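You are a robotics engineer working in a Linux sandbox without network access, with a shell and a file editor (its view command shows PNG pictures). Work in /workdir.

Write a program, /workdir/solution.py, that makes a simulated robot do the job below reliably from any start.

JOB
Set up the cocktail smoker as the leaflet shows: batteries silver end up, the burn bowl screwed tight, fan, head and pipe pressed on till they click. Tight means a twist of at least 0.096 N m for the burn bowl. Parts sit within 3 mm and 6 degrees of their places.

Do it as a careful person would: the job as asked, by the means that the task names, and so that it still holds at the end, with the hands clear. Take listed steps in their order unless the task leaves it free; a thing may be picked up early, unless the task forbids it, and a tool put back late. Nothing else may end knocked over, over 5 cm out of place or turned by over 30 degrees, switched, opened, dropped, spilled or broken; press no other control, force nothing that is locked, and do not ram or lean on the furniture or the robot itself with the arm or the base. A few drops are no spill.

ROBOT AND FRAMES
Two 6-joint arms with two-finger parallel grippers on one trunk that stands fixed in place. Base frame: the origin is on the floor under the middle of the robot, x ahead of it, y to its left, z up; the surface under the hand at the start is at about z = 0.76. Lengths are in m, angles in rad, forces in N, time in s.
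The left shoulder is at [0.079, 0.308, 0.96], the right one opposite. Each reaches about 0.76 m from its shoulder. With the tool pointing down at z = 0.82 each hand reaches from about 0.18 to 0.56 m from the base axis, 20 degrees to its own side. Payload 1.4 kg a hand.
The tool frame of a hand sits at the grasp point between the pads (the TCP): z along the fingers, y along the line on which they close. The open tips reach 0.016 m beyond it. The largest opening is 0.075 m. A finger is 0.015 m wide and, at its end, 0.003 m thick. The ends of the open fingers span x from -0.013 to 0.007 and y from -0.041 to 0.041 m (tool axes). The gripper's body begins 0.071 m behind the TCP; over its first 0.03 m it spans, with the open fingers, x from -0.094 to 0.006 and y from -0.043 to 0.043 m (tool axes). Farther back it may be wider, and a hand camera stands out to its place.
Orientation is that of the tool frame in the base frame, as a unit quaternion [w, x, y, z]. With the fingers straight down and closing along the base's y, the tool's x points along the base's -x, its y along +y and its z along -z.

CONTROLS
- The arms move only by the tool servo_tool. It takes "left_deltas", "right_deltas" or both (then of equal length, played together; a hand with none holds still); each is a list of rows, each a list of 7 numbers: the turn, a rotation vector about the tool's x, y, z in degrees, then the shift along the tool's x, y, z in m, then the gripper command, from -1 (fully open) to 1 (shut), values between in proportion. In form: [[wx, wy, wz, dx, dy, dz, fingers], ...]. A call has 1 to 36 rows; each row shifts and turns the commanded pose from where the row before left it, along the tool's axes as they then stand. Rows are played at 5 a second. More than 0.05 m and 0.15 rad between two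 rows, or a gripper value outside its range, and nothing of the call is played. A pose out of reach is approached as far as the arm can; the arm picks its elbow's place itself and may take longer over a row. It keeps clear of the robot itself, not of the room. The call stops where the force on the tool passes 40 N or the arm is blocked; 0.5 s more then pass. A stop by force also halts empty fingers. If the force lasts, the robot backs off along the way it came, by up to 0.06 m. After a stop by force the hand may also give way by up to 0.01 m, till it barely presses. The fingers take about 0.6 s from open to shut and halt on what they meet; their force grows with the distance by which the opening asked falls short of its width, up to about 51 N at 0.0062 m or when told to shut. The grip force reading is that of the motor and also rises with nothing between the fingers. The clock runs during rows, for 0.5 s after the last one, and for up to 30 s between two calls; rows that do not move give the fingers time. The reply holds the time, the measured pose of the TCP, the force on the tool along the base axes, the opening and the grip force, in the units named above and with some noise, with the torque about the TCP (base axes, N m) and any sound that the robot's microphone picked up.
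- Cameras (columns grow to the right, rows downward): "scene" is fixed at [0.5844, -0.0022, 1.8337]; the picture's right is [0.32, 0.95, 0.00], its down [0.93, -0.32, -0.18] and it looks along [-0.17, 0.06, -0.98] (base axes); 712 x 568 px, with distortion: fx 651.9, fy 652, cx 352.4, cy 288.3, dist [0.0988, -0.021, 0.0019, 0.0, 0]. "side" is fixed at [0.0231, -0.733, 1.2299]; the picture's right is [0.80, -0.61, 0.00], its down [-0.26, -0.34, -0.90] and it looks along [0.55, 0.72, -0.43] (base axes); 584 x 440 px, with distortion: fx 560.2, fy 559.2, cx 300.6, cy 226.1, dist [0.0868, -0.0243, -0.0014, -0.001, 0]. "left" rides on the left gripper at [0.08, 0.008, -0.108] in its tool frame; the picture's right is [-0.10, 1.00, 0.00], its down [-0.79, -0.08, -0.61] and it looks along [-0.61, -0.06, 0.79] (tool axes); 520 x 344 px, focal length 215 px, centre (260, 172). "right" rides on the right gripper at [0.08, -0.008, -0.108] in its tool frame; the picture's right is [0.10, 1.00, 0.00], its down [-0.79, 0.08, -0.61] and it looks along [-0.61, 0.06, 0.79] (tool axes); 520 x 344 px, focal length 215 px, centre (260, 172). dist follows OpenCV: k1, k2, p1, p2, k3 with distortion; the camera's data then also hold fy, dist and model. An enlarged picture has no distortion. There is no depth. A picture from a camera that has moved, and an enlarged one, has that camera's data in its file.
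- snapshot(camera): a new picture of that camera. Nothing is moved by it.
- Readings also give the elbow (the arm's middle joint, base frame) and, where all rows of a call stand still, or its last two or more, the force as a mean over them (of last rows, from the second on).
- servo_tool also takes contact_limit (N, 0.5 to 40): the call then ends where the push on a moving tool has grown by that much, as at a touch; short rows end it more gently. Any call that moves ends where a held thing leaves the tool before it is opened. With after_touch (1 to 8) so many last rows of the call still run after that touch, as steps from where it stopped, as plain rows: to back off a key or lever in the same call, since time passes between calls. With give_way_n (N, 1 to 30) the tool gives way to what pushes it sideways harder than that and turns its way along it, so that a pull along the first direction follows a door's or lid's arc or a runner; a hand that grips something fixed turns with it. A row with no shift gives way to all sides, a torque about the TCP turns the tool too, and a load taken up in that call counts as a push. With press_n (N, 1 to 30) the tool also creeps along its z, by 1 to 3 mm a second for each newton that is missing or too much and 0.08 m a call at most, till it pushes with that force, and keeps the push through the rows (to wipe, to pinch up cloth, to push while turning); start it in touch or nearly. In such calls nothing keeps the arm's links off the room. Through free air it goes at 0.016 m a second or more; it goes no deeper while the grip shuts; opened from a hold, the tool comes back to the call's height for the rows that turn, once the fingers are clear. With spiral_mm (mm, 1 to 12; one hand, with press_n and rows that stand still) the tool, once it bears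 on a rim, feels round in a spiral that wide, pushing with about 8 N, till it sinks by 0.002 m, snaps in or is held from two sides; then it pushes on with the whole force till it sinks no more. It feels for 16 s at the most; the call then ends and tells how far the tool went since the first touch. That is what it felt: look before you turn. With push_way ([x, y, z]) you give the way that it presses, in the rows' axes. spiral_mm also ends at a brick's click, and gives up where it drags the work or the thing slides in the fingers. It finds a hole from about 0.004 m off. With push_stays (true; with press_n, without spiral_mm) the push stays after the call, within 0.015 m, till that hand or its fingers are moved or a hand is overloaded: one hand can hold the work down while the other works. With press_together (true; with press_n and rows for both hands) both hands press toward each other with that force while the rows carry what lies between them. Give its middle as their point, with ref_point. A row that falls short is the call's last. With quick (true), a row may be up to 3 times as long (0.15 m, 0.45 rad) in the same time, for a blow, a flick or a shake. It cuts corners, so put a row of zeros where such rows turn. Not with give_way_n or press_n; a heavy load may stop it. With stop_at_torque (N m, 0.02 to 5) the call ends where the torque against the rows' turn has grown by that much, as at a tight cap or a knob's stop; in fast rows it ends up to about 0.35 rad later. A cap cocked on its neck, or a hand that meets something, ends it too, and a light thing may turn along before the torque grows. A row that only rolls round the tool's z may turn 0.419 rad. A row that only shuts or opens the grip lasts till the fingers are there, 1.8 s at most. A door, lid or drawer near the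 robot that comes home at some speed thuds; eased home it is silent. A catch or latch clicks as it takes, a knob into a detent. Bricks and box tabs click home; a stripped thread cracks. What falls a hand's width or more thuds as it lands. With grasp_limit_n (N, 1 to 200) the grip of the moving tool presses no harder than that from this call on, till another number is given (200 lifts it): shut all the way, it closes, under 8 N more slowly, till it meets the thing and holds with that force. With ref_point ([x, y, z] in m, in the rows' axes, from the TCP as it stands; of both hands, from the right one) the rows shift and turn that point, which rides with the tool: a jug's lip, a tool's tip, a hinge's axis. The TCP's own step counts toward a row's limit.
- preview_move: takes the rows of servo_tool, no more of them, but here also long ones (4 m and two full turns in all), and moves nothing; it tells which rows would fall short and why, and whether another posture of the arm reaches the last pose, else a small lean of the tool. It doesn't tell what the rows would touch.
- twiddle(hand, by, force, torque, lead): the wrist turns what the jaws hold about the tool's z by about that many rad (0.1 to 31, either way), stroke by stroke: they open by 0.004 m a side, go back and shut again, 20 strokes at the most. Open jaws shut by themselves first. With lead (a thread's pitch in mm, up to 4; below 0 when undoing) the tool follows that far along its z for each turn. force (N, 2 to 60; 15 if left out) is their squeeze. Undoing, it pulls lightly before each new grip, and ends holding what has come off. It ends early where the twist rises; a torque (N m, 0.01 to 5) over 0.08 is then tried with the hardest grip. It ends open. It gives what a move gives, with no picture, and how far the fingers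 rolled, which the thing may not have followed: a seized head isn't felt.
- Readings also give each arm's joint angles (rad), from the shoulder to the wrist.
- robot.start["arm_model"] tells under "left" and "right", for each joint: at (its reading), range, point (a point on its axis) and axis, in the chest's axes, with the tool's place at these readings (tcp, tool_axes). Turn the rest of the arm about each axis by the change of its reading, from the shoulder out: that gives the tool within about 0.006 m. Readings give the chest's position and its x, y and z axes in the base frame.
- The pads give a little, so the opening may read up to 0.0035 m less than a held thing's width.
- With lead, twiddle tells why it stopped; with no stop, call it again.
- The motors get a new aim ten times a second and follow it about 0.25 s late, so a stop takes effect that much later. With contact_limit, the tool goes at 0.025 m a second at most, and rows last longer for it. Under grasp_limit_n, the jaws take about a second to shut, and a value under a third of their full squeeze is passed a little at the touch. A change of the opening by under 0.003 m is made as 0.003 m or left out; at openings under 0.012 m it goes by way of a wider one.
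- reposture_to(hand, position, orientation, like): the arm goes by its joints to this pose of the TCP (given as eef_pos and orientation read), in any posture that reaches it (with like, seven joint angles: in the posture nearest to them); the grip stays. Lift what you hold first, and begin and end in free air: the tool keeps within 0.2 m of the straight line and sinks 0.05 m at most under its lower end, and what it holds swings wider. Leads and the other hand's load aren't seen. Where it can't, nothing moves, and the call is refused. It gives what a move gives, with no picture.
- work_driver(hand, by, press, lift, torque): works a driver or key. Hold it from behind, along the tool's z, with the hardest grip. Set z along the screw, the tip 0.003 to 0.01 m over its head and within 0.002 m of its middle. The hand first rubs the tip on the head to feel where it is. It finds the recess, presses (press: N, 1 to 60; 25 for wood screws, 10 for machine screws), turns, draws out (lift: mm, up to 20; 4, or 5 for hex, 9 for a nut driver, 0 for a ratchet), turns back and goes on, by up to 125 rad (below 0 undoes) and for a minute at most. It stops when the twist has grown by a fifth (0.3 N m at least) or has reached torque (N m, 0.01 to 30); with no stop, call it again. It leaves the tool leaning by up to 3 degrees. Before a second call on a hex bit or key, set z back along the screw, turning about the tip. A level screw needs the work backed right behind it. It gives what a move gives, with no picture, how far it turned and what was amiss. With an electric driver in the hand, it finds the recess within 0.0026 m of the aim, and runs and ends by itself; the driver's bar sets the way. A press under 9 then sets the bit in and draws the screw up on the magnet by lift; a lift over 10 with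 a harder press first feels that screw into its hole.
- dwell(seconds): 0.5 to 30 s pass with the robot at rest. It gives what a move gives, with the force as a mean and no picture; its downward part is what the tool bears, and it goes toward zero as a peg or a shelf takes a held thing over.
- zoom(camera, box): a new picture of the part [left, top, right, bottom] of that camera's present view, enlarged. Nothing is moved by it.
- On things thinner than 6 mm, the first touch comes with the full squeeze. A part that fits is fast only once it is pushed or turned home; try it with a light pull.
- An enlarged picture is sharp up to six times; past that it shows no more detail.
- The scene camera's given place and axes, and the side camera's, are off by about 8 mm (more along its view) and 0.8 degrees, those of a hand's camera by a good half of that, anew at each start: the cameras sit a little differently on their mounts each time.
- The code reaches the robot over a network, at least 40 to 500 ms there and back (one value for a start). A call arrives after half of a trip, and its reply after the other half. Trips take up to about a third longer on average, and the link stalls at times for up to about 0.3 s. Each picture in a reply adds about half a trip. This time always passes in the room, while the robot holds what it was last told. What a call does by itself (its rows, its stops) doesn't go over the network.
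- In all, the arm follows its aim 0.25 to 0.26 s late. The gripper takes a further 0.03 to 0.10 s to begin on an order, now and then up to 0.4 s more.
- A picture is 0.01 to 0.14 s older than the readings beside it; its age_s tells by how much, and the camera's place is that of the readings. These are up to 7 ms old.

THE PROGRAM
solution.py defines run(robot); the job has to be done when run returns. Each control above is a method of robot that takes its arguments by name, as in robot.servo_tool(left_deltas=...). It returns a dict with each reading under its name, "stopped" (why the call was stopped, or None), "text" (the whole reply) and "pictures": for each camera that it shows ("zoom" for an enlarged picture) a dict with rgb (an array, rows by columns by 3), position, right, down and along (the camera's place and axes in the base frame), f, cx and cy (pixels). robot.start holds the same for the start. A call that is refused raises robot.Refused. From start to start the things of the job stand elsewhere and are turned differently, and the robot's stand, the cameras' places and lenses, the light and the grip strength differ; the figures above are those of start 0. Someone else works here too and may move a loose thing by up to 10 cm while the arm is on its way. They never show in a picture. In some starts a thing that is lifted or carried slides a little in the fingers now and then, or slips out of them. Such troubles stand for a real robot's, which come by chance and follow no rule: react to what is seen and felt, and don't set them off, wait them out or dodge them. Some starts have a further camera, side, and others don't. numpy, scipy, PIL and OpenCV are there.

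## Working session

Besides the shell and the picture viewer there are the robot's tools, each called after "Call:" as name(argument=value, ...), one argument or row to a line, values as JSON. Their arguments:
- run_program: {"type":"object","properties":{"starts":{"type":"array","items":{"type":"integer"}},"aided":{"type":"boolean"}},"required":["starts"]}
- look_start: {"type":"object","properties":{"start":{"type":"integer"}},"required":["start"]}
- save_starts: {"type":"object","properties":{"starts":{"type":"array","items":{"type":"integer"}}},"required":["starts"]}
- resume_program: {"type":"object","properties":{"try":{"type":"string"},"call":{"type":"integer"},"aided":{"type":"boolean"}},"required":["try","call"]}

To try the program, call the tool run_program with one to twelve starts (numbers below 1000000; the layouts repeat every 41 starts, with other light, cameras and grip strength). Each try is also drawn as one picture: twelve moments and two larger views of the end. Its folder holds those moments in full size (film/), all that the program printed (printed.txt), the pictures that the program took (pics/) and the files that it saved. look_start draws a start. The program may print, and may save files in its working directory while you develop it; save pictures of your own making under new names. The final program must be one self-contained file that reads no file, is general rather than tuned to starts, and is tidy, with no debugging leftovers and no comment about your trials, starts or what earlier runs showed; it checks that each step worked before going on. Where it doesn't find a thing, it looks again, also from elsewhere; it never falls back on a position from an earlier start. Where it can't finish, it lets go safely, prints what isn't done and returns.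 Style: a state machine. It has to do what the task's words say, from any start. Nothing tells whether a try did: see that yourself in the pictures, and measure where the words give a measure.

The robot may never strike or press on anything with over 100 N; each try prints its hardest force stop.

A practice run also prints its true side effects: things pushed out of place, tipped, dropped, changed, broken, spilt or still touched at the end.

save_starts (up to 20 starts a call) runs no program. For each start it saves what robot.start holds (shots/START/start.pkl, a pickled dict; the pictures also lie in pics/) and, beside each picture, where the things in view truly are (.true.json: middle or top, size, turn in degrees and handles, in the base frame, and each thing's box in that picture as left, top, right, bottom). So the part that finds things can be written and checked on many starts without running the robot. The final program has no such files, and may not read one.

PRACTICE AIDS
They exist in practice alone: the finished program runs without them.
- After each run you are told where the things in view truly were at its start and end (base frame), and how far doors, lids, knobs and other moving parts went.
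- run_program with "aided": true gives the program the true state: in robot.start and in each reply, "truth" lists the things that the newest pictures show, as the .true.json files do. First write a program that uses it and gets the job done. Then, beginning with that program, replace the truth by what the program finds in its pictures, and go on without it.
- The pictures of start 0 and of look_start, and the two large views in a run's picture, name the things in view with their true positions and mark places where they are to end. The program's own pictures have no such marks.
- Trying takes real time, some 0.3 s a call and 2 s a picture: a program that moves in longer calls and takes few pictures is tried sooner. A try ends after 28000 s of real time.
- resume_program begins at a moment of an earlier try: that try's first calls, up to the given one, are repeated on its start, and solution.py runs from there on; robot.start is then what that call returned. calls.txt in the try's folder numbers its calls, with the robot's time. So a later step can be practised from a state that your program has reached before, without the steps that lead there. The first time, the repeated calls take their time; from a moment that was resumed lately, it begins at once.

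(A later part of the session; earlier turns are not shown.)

Call:
run_program(
  starts=[127,129,131,132,135,136,137,138,139,140,141,142],
)

```text
start 127: the program ran to its end; ended at 1205 s after 697 calls; force stops 0; side effects: none; picture: runs/052_start127/film.png
truly, at the start (base frame, m): battery middle [0.529, -0.101, 0.799], turned -87.0 degrees; battery middle [0.532, -0.153, 0.799], turned -87.0 degrees; oak pellet middle [0.535, -0.205, 0.789], turned -87.0 degrees; rocks glass middle [0.355, 0.265, 0.792], turned -88.0 degrees; ice ball middle [0.36, 0.401, 0.783], turned -88.0 degrees; smoke dome middle [0.55, 0.388, 0.825], turned -66.0 degrees; fan wheel middle [0.418, -0.115, 0.767], turned -49.0 degrees; smoker head middle [0.46, -0.233, 0.782], turned -87.0 degrees; burn bowl middle [0.408, -0.302, 0.773], turned -88.0 degrees; smoke pipe middle [0.622, -0.246, 0.815], turned 86.0 degrees; saucer middle [0.233, -0.778, 0.93], turned -179.0 degrees; smoker board middle [0.528, 0.08, 0.806], turned -89.0 degrees; hibiscus bottle middle [0.542, -0.648, 0.793], turned 4.0 degrees; top left island unit drawer middle [-0.008, -0.711, 0.783], slid to 0.0 (shut 0.0, open 0.475); ice mould middle [0.36, 0.401, 0.765], turned -88.0 degrees; parts holder middle [0.532, -0.153, 0.774], turned -87.0 degrees
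truly, at the end (base frame, m): battery middle [0.539, 0.016, 0.829], turned -71.0 degrees; battery middle [0.519, 0.016, 0.829], turned -91.0 degrees; oak pellet middle [0.531, -0.021, 0.89], turned -55.0 degrees; rocks glass middle [0.526, 0.141, 0.812], turned -107.0 degrees; ice ball middle [0.527, 0.141, 0.81], turned -118.0 degrees; smoke dome middle [0.525, 0.141, 0.845], turned -90.0 degrees; fan wheel middle [0.53, -0.015, 0.849], turned -65.0 degrees; smoker head middle [0.53, -0.003, 0.857], turned -89.0 degrees; burn bowl middle [0.53, -0.021, 0.876], turned 133.0 degrees; smoke pipe middle [0.527, 0.081, 0.904], turned -88.0 degrees; ice mould middle [0.36, 0.401, 0.765], turned -88.0 degrees; saucer middle [0.233, -0.778, 0.93], turned -179.0 degrees; shot glass middle [0.049, -0.792, 0.95], turned -179.0 degrees
truly, parts that move: top left island unit drawer slides from 0 (shut) to 475 (open) mm: 0 at the start, 0 to 0 on the way, 0 at the end
The smoker is set up.

start 129: the program ran to its end; ended at 1043 s after 688 calls; force stops 0; side effects: none; picture: runs/052_start129/film.png
truly, at the start (base frame, m): battery middle [0.54, -0.213, 0.799], turned -104.0 degrees; battery middle [0.528, -0.263, 0.799], turned -104.0 degrees; oak pellet middle [0.515, -0.314, 0.789], turned -104.0 degrees; rocks glass middle [0.392, 0.179, 0.792], turned -124.0 degrees; ice ball middle [0.444, 0.276, 0.783], turned -106.0 degrees; smoke dome middle [0.573, 0.319, 0.825], turned -113.0 degrees; fan wheel middle [0.412, -0.068, 0.767], turned -80.0 degrees; smoker head middle [0.389, -0.259, 0.782], turned -88.0 degrees; burn bowl middle [0.35, -0.329, 0.773], turned -81.0 degrees; smoke pipe middle [0.644, -0.307, 0.815], turned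 101.0 degrees; saucer middle [0.194, -0.804, 0.93], turned 178.0 degrees; smoker board middle [0.539, 0.034, 0.806], turned -92.0 degrees; ice mould middle [0.444, 0.276, 0.765], turned -106.0 degrees; hibiscus bottle middle [0.51, -0.693, 0.793], turned 1.0 degrees; top left island unit drawer middle [-0.044, -0.722, 0.783], slid to 0.0 (shut 0.0, open 0.475); parts holder middle [0.528, -0.263, 0.774], turned -104.0 degrees
truly, at the end (base frame, m): battery middle [0.546, -0.03, 0.829], turned -72.0 degrees; battery middle [0.526, -0.029, 0.829], turned -92.0 degrees; oak pellet middle [0.535, -0.067, 0.89], turned -59.0 degrees; rocks glass middle [0.541, 0.096, 0.812], turned -127.0 degrees; ice ball middle [0.541, 0.095, 0.81], turned -129.0 degrees; smoke dome middle [0.54, 0.095, 0.845], turned -135.0 degrees; fan wheel middle [0.535, -0.06, 0.849], turned -74.0 degrees; smoker head middle [0.535, -0.048, 0.857], turned -92.0 degrees; burn bowl middle [0.535, -0.066, 0.876], turned 156.0 degrees; smoke pipe middle [0.538, 0.035, 0.905], turned -92.0 degrees; saucer middle [0.194, -0.804, 0.93], turned 178.0 degrees; ice mould middle [0.444, 0.276, 0.765], turned -106.0 degrees
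truly, parts that move: top left island unit drawer slides from 0 (shut) to 475 (open) mm: 0 at the start, 0 to 0 on the way, 0 at the end
The smoker is set up.

start 131: the program ran to its end; ended at 1294 s after 698 calls; force stops 1, the hardest at 42 N; side effects: none; picture: runs/052_start131/film.png
truly, at the start (base frame, m): battery middle [0.531, -0.171, 0.799], turned -61.0 degrees; battery middle [0.556, -0.216, 0.799], turned -61.0 degrees; oak pellet middle [0.581, -0.262, 0.789], turned -61.0 degrees; rocks glass middle [0.427, 0.336, 0.792], turned -85.0 degrees; ice ball middle [0.534, 0.294, 0.783], turned -87.0 degrees; smoke dome middle [0.637, 0.387, 0.825], turned -82.0 degrees; fan wheel middle [0.384, -0.095, 0.767], turned -82.0 degrees; smoker head middle [0.424, -0.236, 0.782], turned -95.0 degrees; burn bowl middle [0.462, -0.314, 0.773], turned -90.0 degrees; smoke pipe middle [0.727, -0.227, 0.815], turned 70.0 degrees; saucer middle [0.27, -0.778, 0.93], turned -176.0 degrees; shot glass middle [0.086, -0.801, 0.95], turned -176.0 degrees; top left island unit drawer middle [0.025, -0.722, 0.783], slid to 0.0 (shut 0.0, open 0.475); ice mould middle [0.534, 0.294, 0.765], turned -87.0 degrees; hibiscus bottle middle [0.572, -0.634, 0.793], turned 7.0 degrees
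truly, at the end (base frame, m): battery middle [0.538, 0.029, 0.829], turned -17.0 degrees; battery middle [0.518, 0.028, 0.829], turned -33.0 degrees; oak pellet middle [0.531, -0.008, 0.89], turned -34.0 degrees; rocks glass middle [0.519, 0.153, 0.812], turned -102.0 degrees; ice ball middle [0.519, 0.153, 0.81], turned -104.0 degrees; smoke dome middle [0.519, 0.154, 0.845], turned -99.0 degrees; fan wheel middle [0.53, -0.002, 0.849], turned -64.0 degrees; smoker head middle [0.529, 0.01, 0.856], turned -87.0 degrees; burn bowl middle [0.53, -0.008, 0.876], turned 132.0 degrees; smoke pipe middle [0.523, 0.093, 0.904], turned -86.0 degrees; saucer middle [0.27, -0.778, 0.93], turned -176.0 degrees; shot glass middle [0.086, -0.801, 0.95], turned -176.0 degrees
truly, parts that move: top left island unit drawer slides from 0 (shut) to 475 (open) mm: 0 at the start, 0 to 0 on the way, 0 at the end
The smoker is set up.

start 132: the program ran to its end; ended at 1031 s after 709 calls; force stops 0; side effects: none; picture: runs/052_start132/film.png
truly, at the start (base frame, m): battery middle [0.57, -0.206, 0.799], turned -110.0 degrees; battery middle [0.553, -0.255, 0.799], turned -110.0 degrees; oak pellet middle [0.535, -0.304, 0.789], turned -110.0 degrees; rocks glass middle [0.469, 0.262, 0.792], turned -103.0 degrees; ice ball middle [0.472, 0.405, 0.783], turned -60.0 degrees; smoke dome middle [0.624, 0.361, 0.825], turned -103.0 degrees; fan wheel middle [0.493, -0.117, 0.767], turned -100.0 degrees; smoker head middle [0.43, -0.214, 0.782], turned -114.0 degrees; burn bowl middle [0.45, -0.308, 0.773], turned -104.0 degrees; smoke pipe middle [0.698, -0.267, 0.815], turned 102.0 degrees; saucer middle [0.235, -0.785, 0.93], turned -179.0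 degrees; smoker board middle [0.536, 0.07, 0.806], turned -89.0 degrees; top left island unit drawer middle [-0.006, -0.716, 0.783], slid to 0.0 (shut 0.0, open 0.475); hibiscus bottle middle [0.545, -0.658, 0.793], turned 4.0 degrees; parts holder middle [0.553, -0.255, 0.774], turned -110.0 degrees
truly, at the end (base frame, m): battery middle [0.547, 0.007, 0.829], turned -71.0 degrees; battery middle [0.527, 0.007, 0.829], turned -92.0 degrees; oak pellet middle [0.539, -0.03, 0.891], turned -78.0 degrees; rocks glass middle [0.536, 0.132, 0.812], turned -125.0 degrees; ice ball middle [0.533, 0.132, 0.81], turned -90.0 degrees; smoke dome middle [0.535, 0.132, 0.845], turned -123.0 degrees; fan wheel middle [0.538, -0.024, 0.849], turned -67.0 degrees; smoker head middle [0.538, -0.012, 0.857], turned -90.0 degrees; burn bowl middle [0.538, -0.03, 0.877], turned 113.0 degrees; smoke pipe middle [0.537, 0.071, 0.905], turned -88.0 degrees; saucer middle [0.235, -0.785, 0.93], turned -179.0 degrees; ice mould middle [0.472, 0.404, 0.765], turned -60.0 degrees
truly, parts that move: top left island unit drawer slides from 0 (shut) to 475 (open) mm: 0 at the start, 0 to 0 on the way, 0 at the end
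The smoker is set up.

start 135: the program ran to its end; ended at 1033 s after 712 calls; force stops 0; side effects: none; picture: runs/052_start135/film.png
truly, at the start (base frame, m): battery middle [0.562, -0.133, 0.799], turned -102.0 degrees; battery middle [0.551, -0.184, 0.799], turned -102.0 degrees; oak pellet middle [0.54, -0.235, 0.789], turned -102.0 degrees; rocks glass middle [0.364, 0.281, 0.792], turned -84.0 degrees; ice ball middle [0.359, 0.363, 0.783], turned -51.0 degrees; smoke dome middle [0.534, 0.423, 0.825], turned -93.0 degrees; fan wheel middle [0.423, -0.015, 0.767], turned -70.0 degrees; smoker head middle [0.444, -0.2, 0.782], turned -95.0 degrees; burn bowl middle [0.379, -0.219, 0.773], turned -87.0 degrees; smoke pipe middle [0.726, -0.213, 0.815], turned 83.0 degrees; saucer middle [0.273, -0.767, 0.93], turned -176.0 degrees; smoker board middle [0.529, 0.102, 0.806], turned -86.0 degrees; ice mould middle [0.359, 0.363, 0.765], turned -51.0 degrees; top left island unit drawer middle [0.028, -0.711, 0.783], slid to 0.0 (shut 0.0, open 0.475); leaflet middle [0.705, 0.114, 0.905], turned -86.0 degrees; hibiscus bottle middle [0.576, -0.625, 0.793], turned 7.0 degrees
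truly, at the end (base frame, m): battery middle [0.543, 0.039, 0.829], turned -64.0 degrees; battery middle [0.522, 0.038, 0.829], turned -79.0 degrees; oak pellet middle [0.536, 0.002, 0.89], turned -76.0 degrees; rocks glass middle [0.525, 0.163, 0.812], turned -99.0 degrees; ice ball middle [0.525, 0.163, 0.81], turned -76.0 degrees; smoke dome middle [0.524, 0.163, 0.845], turned -109.0 degrees; fan wheel middle [0.535, 0.008, 0.849], turned -74.0 degrees; smoker head middle [0.534, 0.02, 0.857], turned -86.0 degrees; burn bowl middle [0.535, 0.002, 0.876], turned 120.0 degrees; smoke pipe middle [0.528, 0.103, 0.904], turned -86.0 degrees; ice mould middle [0.359, 0.363, 0.765], turned -51.0 degrees; saucer middle [0.273, -0.767, 0.93], turned -176.0 degrees; shot glass middle [0.089, -0.79, 0.95], turned -176.0 degrees; top left island unit drawer middle [0.028, -0.711, 0.783], slid to 0.0 (shut 0.0, open 0.475)
truly, parts that move: top left island unit drawer slides from 0 (shut) to 475 (open) mm: 0 at the start, 0 to 0 on the way, 0 at the end
The smoker is set up.

start 136: the program ran to its end; ended at 1071 s after 748 calls; force stops 0; side effects: none; picture: runs/052_start136/film.png
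truly, at the start (base frame, m): battery middle [0.506, -0.144, 0.799], turned -81.0 degrees; battery middle [0.515, -0.195, 0.799], turned -81.0 degrees; oak pellet middle [0.523, -0.246, 0.789], turned -81.0 degrees; rocks glass middle [0.384, 0.263, 0.792], turned -126.0 degrees; ice ball middle [0.424, 0.427, 0.783], turned -93.0 degrees; smoke dome middle [0.597, 0.393, 0.825], turned -63.0 degrees; fan wheel middle [0.4, -0.117, 0.767], turned -56.0 degrees; smoker head middle [0.428, -0.226, 0.782], turned -97.0 degrees; burn bowl middle [0.412, -0.31, 0.773], turned -98.0 degrees; smoke pipe middle [0.646, -0.247, 0.815], turned 88.0 degrees; parts holder middle [0.515, -0.195, 0.774], turned -81.0 degrees; smoker board middle [0.524, 0.068, 0.806], turned -89.0 degrees; parts holder middle [0.646, -0.247, 0.791], turned -92.0 degrees; leaflet middle [0.7, 0.069, 0.905], turned -89.0 degrees; ice mould middle [0.424, 0.427, 0.765], turned -93.0 degrees
truly, at the end (base frame, m): battery middle [0.535, 0.004, 0.829], turned -48.0 degrees; battery middle [0.515, 0.004, 0.829], turned -67.0 degrees; oak pellet middle [0.525, -0.033, 0.89], turned -59.0 degrees; rocks glass middle [0.523, 0.129, 0.812], turned -147.0 degrees; ice ball middle [0.524, 0.129, 0.81], turned -125.0 degrees; smoke dome middle [0.523, 0.13, 0.845], turned -84.0 degrees; fan wheel middle [0.525, -0.027, 0.849], turned -72.0 degrees; smoker head middle [0.525, -0.015, 0.856], turned -90.0 degrees; burn bowl middle [0.525, -0.033, 0.876], turned 120.0 degrees; smoke pipe middle [0.524, 0.069, 0.904], turned -89.0 degrees; saucer middle [0.217, -0.785, 0.93], turned -179.0 degrees; ice mould middle [0.424, 0.427, 0.765], turned -93.0 degrees
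The smoker is set up.

start 137: the program ran to its end; ended at 1208 s after 709 calls; force stops 0; side effects: none; picture: runs/052_start137/film.png
truly, at the start (base frame, m): battery middle [0.525, -0.215, 0.799], turned -94.0 degrees; battery middle [0.522, -0.267, 0.799], turned -94.0 degrees; oak pellet middle [0.518, -0.319, 0.789], turned -94.0 degrees; rocks glass middle [0.418, 0.211, 0.792], turned -120.0 degrees; ice ball middle [0.438, 0.337, 0.783], turned -66.0 degrees; smoke dome middle [0.573, 0.257, 0.825], turned -95.0 degrees; fan wheel middle [0.372, -0.063, 0.767], turned -95.0 degrees; smoker head middle [0.422, -0.287, 0.782], turned -113.0 degrees; burn bowl middle [0.413, -0.377, 0.773], turned -110.0 degrees; smoke pipe middle [0.638, -0.295, 0.815], turned 100.0 degrees; smoker board middle [0.553, 0.034, 0.806], turned -91.0 degrees; shot glass middle [0.041, -0.818, 0.95], turned 179.0 degrees; ice mould middle [0.438, 0.337, 0.765], turned -66.0 degrees; top left island unit drawer middle [-0.013, -0.735, 0.783], slid to 0.0 (shut 0.0, open 0.475); hibiscus bottle middle [0.539, -0.693, 0.793], turned 2.0 degrees; parts holder middle [0.522, -0.267, 0.774], turned -94.0 degrees
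truly, at the end (base frame, m): battery middle [0.562, -0.029, 0.829], turned -76.0 degrees; battery middle [0.541, -0.029, 0.829], turned -66.0 degrees; oak pellet middle [0.551, -0.064, 0.891], turned -60.0 degrees; rocks glass middle [0.554, 0.096, 0.812], turned -139.0 degrees; ice ball middle [0.557, 0.095, 0.81], turned -93.0 degrees; smoke dome middle [0.553, 0.096, 0.845], turned -115.0 degrees; fan wheel middle [0.551, -0.06, 0.849], turned -108.0 degrees; smoker head middle [0.551, -0.047, 0.858], turned -91.0 degrees; burn bowl middle [0.55, -0.065, 0.877], turned 111.0 degrees; smoke pipe middle [0.552, 0.037, 0.904], turned -91.0 degrees; ice mould middle [0.438, 0.337, 0.765], turned -66.0 degrees; saucer middle [0.226, -0.811, 0.93], turned 179.0 degrees; shot glass middle [0.041, -0.818, 0.95], turned 179.0 degrees
truly, parts that move: top left island unit drawer slides from 0 (shut) to 475 (open) mm: 0 at the start, 0 to 0 on the way, 0 at the end
The smoker is set up.

start 138: the program ran to its end; ended at 1249 s after 872 calls; force stops 0; side effects: none; picture: runs/052_start138/film.png
truly, at the start (base frame, m): battery middle [0.507, -0.185, 0.799], turned -77.0 degrees; battery middle [0.518, -0.235, 0.799], turned -77.0 degrees; oak pellet middle [0.53, -0.286, 0.789], turned -77.0 degrees; rocks glass middle [0.522, 0.201, 0.792], turned -100.0 degrees; ice ball middle [0.438, 0.371, 0.783], turned -80.0 degrees; smoke dome middle [0.681, 0.311, 0.825], turned -64.0 degrees; fan wheel middle [0.384, -0.09, 0.767], turned -82.0 degrees; smoker head middle [0.362, -0.288, 0.782], turned -126.0 degrees; burn bowl middle [0.351, -0.375, 0.773], turned -115.0 degrees; smoke pipe middle [0.691, -0.336, 0.815], turned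 96.0 degrees; parts holder middle [0.518, -0.235, 0.774], turned -77.0 degrees; smoker board middle [0.518, 0.015, 0.806], turned -94.0 degrees; parts holder middle [0.691, -0.337, 0.791], turned -84.0 degrees; leaflet middle [0.681, -0.005, 0.905], turned -95.0 degrees; ice mould middle [0.438, 0.371, 0.765], turned -80.0 degrees
truly, at the end (base frame, m): battery middle [0.523, -0.049, 0.829], turned -52.0 degrees; battery middle [0.503, -0.048, 0.829], turned -77.0 degrees; oak pellet middle [0.511, -0.086, 0.891], turned -64.0 degrees; rocks glass middle [0.521, 0.076, 0.812], turned -126.0 degrees; ice ball middle [0.522, 0.076, 0.81], turned -116.0 degrees; smoke dome middle [0.52, 0.076, 0.845], turned -94.0 degrees; fan wheel middle [0.511, -0.079, 0.849], turned -111.0 degrees; smoker head middle [0.512, -0.068, 0.857], turned -95.0 degrees; burn bowl middle [0.511, -0.085, 0.877], turned 100.0 degrees; smoke pipe middle [0.518, 0.016, 0.905], turned -93.0 degrees; ice mould middle [0.438, 0.371, 0.765], turned -80.0 degrees; saucer middle [0.144, -0.811, 0.93], turned 176.0 degrees
The dome has left the fingers.
The smoker is set up.

start 139: the program ran to its end; ended at 1126 s after 748 calls; force stops 0; side effects: none; picture: runs/052_start139/film.png
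truly, at the start (base frame, m): battery middle [0.499, -0.269, 0.799], turned -89.0 degrees; battery middle [0.5, -0.321, 0.799], turned -89.0 degrees; oak pellet middle [0.501, -0.373, 0.789], turned -89.0 degrees; rocks glass middle [0.529, 0.187, 0.792], turned -112.0 degrees; ice ball middle [0.434, 0.317, 0.783], turned -114.0 degrees; smoke dome middle [0.592, 0.323, 0.825], turned -77.0 degrees; fan wheel middle [0.536, -0.188, 0.767], turned -71.0 degrees; smoker head middle [0.395, -0.277, 0.782], turned -82.0 degrees; burn bowl middle [0.329, -0.349, 0.773], turned -122.0 degrees; smoke pipe middle [0.669, -0.359, 0.815], turned 82.0 degrees; parts holder middle [0.5, -0.321, 0.774], turned -89.0 degrees; smoker board middle [0.539, -0.008, 0.806], turned -96.0 degrees; ice mould middle [0.434, 0.317, 0.765], turned -114.0 degrees
truly, at the end (base frame, m): battery middle [0.542, -0.072, 0.829], turned -56.0 degrees; battery middle [0.522, -0.07, 0.829], turned -75.0 degrees; oak pellet middle [0.529, -0.108, 0.891], turned -65.0 degrees; rocks glass middle [0.545, 0.054, 0.812], turned -119.0 degrees; ice ball middle [0.545, 0.053, 0.81], turned -141.0 degrees; smoke dome middle [0.545, 0.054, 0.845], turned -103.0 degrees; fan wheel middle [0.529, -0.102, 0.849], turned -38.0 degrees; smoker head middle [0.531, -0.089, 0.857], turned -96.0 degrees; burn bowl middle [0.529, -0.107, 0.877], turned 122.0 degrees; smoke pipe middle [0.539, -0.006, 0.904], turned -96.0 degrees; ice mould middle [0.434, 0.317, 0.765], turned -114.0 degrees; saucer middle [0.135, -0.819, 0.93], turned 174.0 degrees; parts holder middle [0.499, -0.319, 0.774], turned -88.0 degrees
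The smoker is set up.

start 140: the program ran to its end; ended at 1514 s after 818 calls; force stops 0; side effects: none; picture: runs/052_start140/film.png
truly, at the start (base frame, m): battery middle [0.53, -0.182, 0.799], turned -68.0 degrees; battery middle [0.549, -0.23, 0.799], turned -68.0 degrees; oak pellet middle [0.569, -0.279, 0.789], turned -68.0 degrees; rocks glass middle [0.474, 0.214, 0.792], turned -92.0 degrees; ice ball middle [0.423, 0.319, 0.783], turned -89.0 degrees; smoke dome middle [0.608, 0.31, 0.825], turned -86.0 degrees; fan wheel middle [0.374, -0.101, 0.767], turned -122.0 degrees; smoker head middle [0.423, -0.252, 0.782], turned -89.0 degrees; burn bowl middle [0.389, -0.378, 0.773], turned -82.0 degrees; smoke pipe middle [0.655, -0.318, 0.815], turned 90.0 degrees; saucer middle [0.212, -0.818, 0.93], turned 179.0 degrees; smoker board middle [0.548, 0.024, 0.806], turned -91.0 degrees; ice mould middle [0.423, 0.319, 0.765], turned -89.0 degrees; shot glass middle [0.027, -0.823, 0.95], turned 179.0 degrees; top left island unit drawer middle [-0.026, -0.739, 0.783], slid to 0.0 (shut 0.0, open 0.475); hibiscus bottle middle [0.527, -0.704, 0.793], turned 2.0 degrees
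truly, at the end (base frame, m): battery middle [0.556, -0.041, 0.829], turned -53.0 degrees; battery middle [0.536, -0.04, 0.829], turned -50.0 degrees; oak pellet middle [0.546, -0.077, 0.891], turned -49.0 degrees; rocks glass middle [0.55, 0.084, 0.812], turned -114.0 degrees; ice ball middle [0.551, 0.085, 0.81], turned -120.0 degrees; smoke dome middle [0.546, 0.084, 0.847], turned -103.0 degrees; fan wheel middle [0.545, -0.072, 0.849], turned -145.0 degrees; smoker head middle [0.546, -0.06, 0.857], turned -92.0 degrees; burn bowl middle [0.546, -0.078, 0.877], turned 101.0 degrees; smoke pipe middle [0.546, 0.024, 0.905], turned -88.0 degrees; ice mould middle [0.423, 0.319, 0.765], turned -89.0 degrees; saucer middle [0.212, -0.818, 0.93], turned 179.0 degrees; shot glass middle [0.027, -0.823, 0.95], turned 179.0 degrees
truly, parts that move: top left island unit drawer slides from 0 (shut) to 475 (open) mm: 0 at the start, 0 to 0 on the way, 0 at the end
The bowl has left the fingers.
The smoker is set up.

start 141: the program ran to its end; ended at 1165 s after 671 calls; force stops 0; side effects: none; picture: runs/052_start141/film.png
truly, at the start (base frame, m): battery middle [0.528, -0.202, 0.799], turned -91.0 degrees; battery middle [0.527, -0.254, 0.799], turned -91.0 degrees; oak pellet middle [0.526, -0.306, 0.789], turned -91.0 degrees; rocks glass middle [0.425, 0.272, 0.792], turned -69.0 degrees; ice ball middle [0.538, 0.237, 0.783], turned -54.0 degrees; smoke dome middle [0.584, 0.362, 0.825], turned -83.0 degrees; fan wheel middle [0.451, -0.134, 0.767], turned -103.0 degrees; smoker head middle [0.438, -0.286, 0.782], turned -120.0 degrees; burn bowl middle [0.352, -0.275, 0.773], turned -99.0 degrees; smoke pipe middle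 [0.627, -0.298, 0.815], turned 80.0 degrees; parts holder middle [0.527, -0.254, 0.774], turned -91.0 degrees; smoker board middle [0.521, 0.042, 0.806], turned -89.0 degrees; parts holder middle [0.627, -0.298, 0.791], turned -100.0 degrees; ice mould middle [0.538, 0.237, 0.765], turned -54.0 degrees; leaflet middle [0.699, 0.048, 0.905], turned -88.0 degrees
truly, at the end (base frame, m): battery middle [0.532, -0.021, 0.829], turned -41.0 degrees; battery middle [0.512, -0.021, 0.829], turned -65.0 degrees; oak pellet middle [0.523, -0.059, 0.89], turned -58.0 degrees; rocks glass middle [0.52, 0.103, 0.812], turned -91.0 degrees; ice ball middle [0.517, 0.1, 0.81], turned -62.0 degrees; smoke dome middle [0.519, 0.103, 0.845], turned -100.0 degrees; fan wheel middle [0.523, -0.052, 0.849], turned -107.0 degrees; smoker head middle [0.523, -0.041, 0.857], turned -88.0 degrees; burn bowl middle [0.523, -0.059, 0.876], turned 110.0 degrees; smoke pipe middle [0.52, 0.043, 0.904], turned -88.0 degrees; saucer middle [0.225, -0.814, 0.93], turned -179.0 degrees; shot glass middle [0.04, -0.828, 0.95], turned -179.0 degrees
The smoker is set up.

start 142: the program ran to its end; ended at 1287 s after 702 calls; force stops 0; side effects: none; picture: runs/052_start142/film.png
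truly, at the start (base frame, m): battery middle [0.489, -0.209, 0.799], turned -73.0 degrees; battery middle [0.504, -0.259, 0.799], turned -73.0 degrees; oak pellet middle [0.519, -0.309, 0.789], turned -73.0 degrees; rocks glass middle [0.451, 0.246, 0.792], turned -103.0 degrees; ice ball middle [0.518, 0.334, 0.783], turned -118.0 degrees; smoke dome middle [0.673, 0.28, 0.825], turned -91.0 degrees; fan wheel middle [0.359, -0.171, 0.767], turned -83.0 degrees; smoker head middle [0.379, -0.321, 0.782], turned -101.0 degrees; burn bowl middle [0.325, -0.262, 0.773], turned -92.0 degrees; smoke pipe middle [0.63, -0.367, 0.815], turned 73.0 degrees; parts holder middle [0.504, -0.259, 0.774], turned -73.0 degrees; smoker board middle [0.52, -0.014, 0.806], turned -97.0 degrees; parts holder middle [0.63, -0.368, 0.791], turned -107.0 degrees; ice mould middle [0.518, 0.334, 0.765], turned -118.0 degrees; leaflet middle [0.68, -0.047, 0.905], turned -98.0 degrees
truly, at the end (base frame, m): battery middle [0.523, -0.078, 0.829], turned -56.0 degrees; battery middle [0.503, -0.075, 0.829], turned -77.0 degrees; oak pellet middle [0.509, -0.114, 0.89], turned -45.0 degrees; rocks glass middle [0.527, 0.048, 0.812], turned -131.0 degrees; ice ball middle [0.529, 0.047, 0.81], turned -146.0 degrees; smoke dome middle [0.526, 0.047, 0.845], turned -118.0 degrees; fan wheel middle [0.509, -0.107, 0.849], turned -34.0 degrees; smoker head middle [0.511, -0.095, 0.857], turned -97.0 degrees; burn bowl middle [0.508, -0.113, 0.876], turned 81.0 degrees; smoke pipe middle [0.52, -0.012, 0.905], turned -96.0 degrees; saucer middle [0.11, -0.822, 0.93], turned 173.0 degrees
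The smoker is set up.
```

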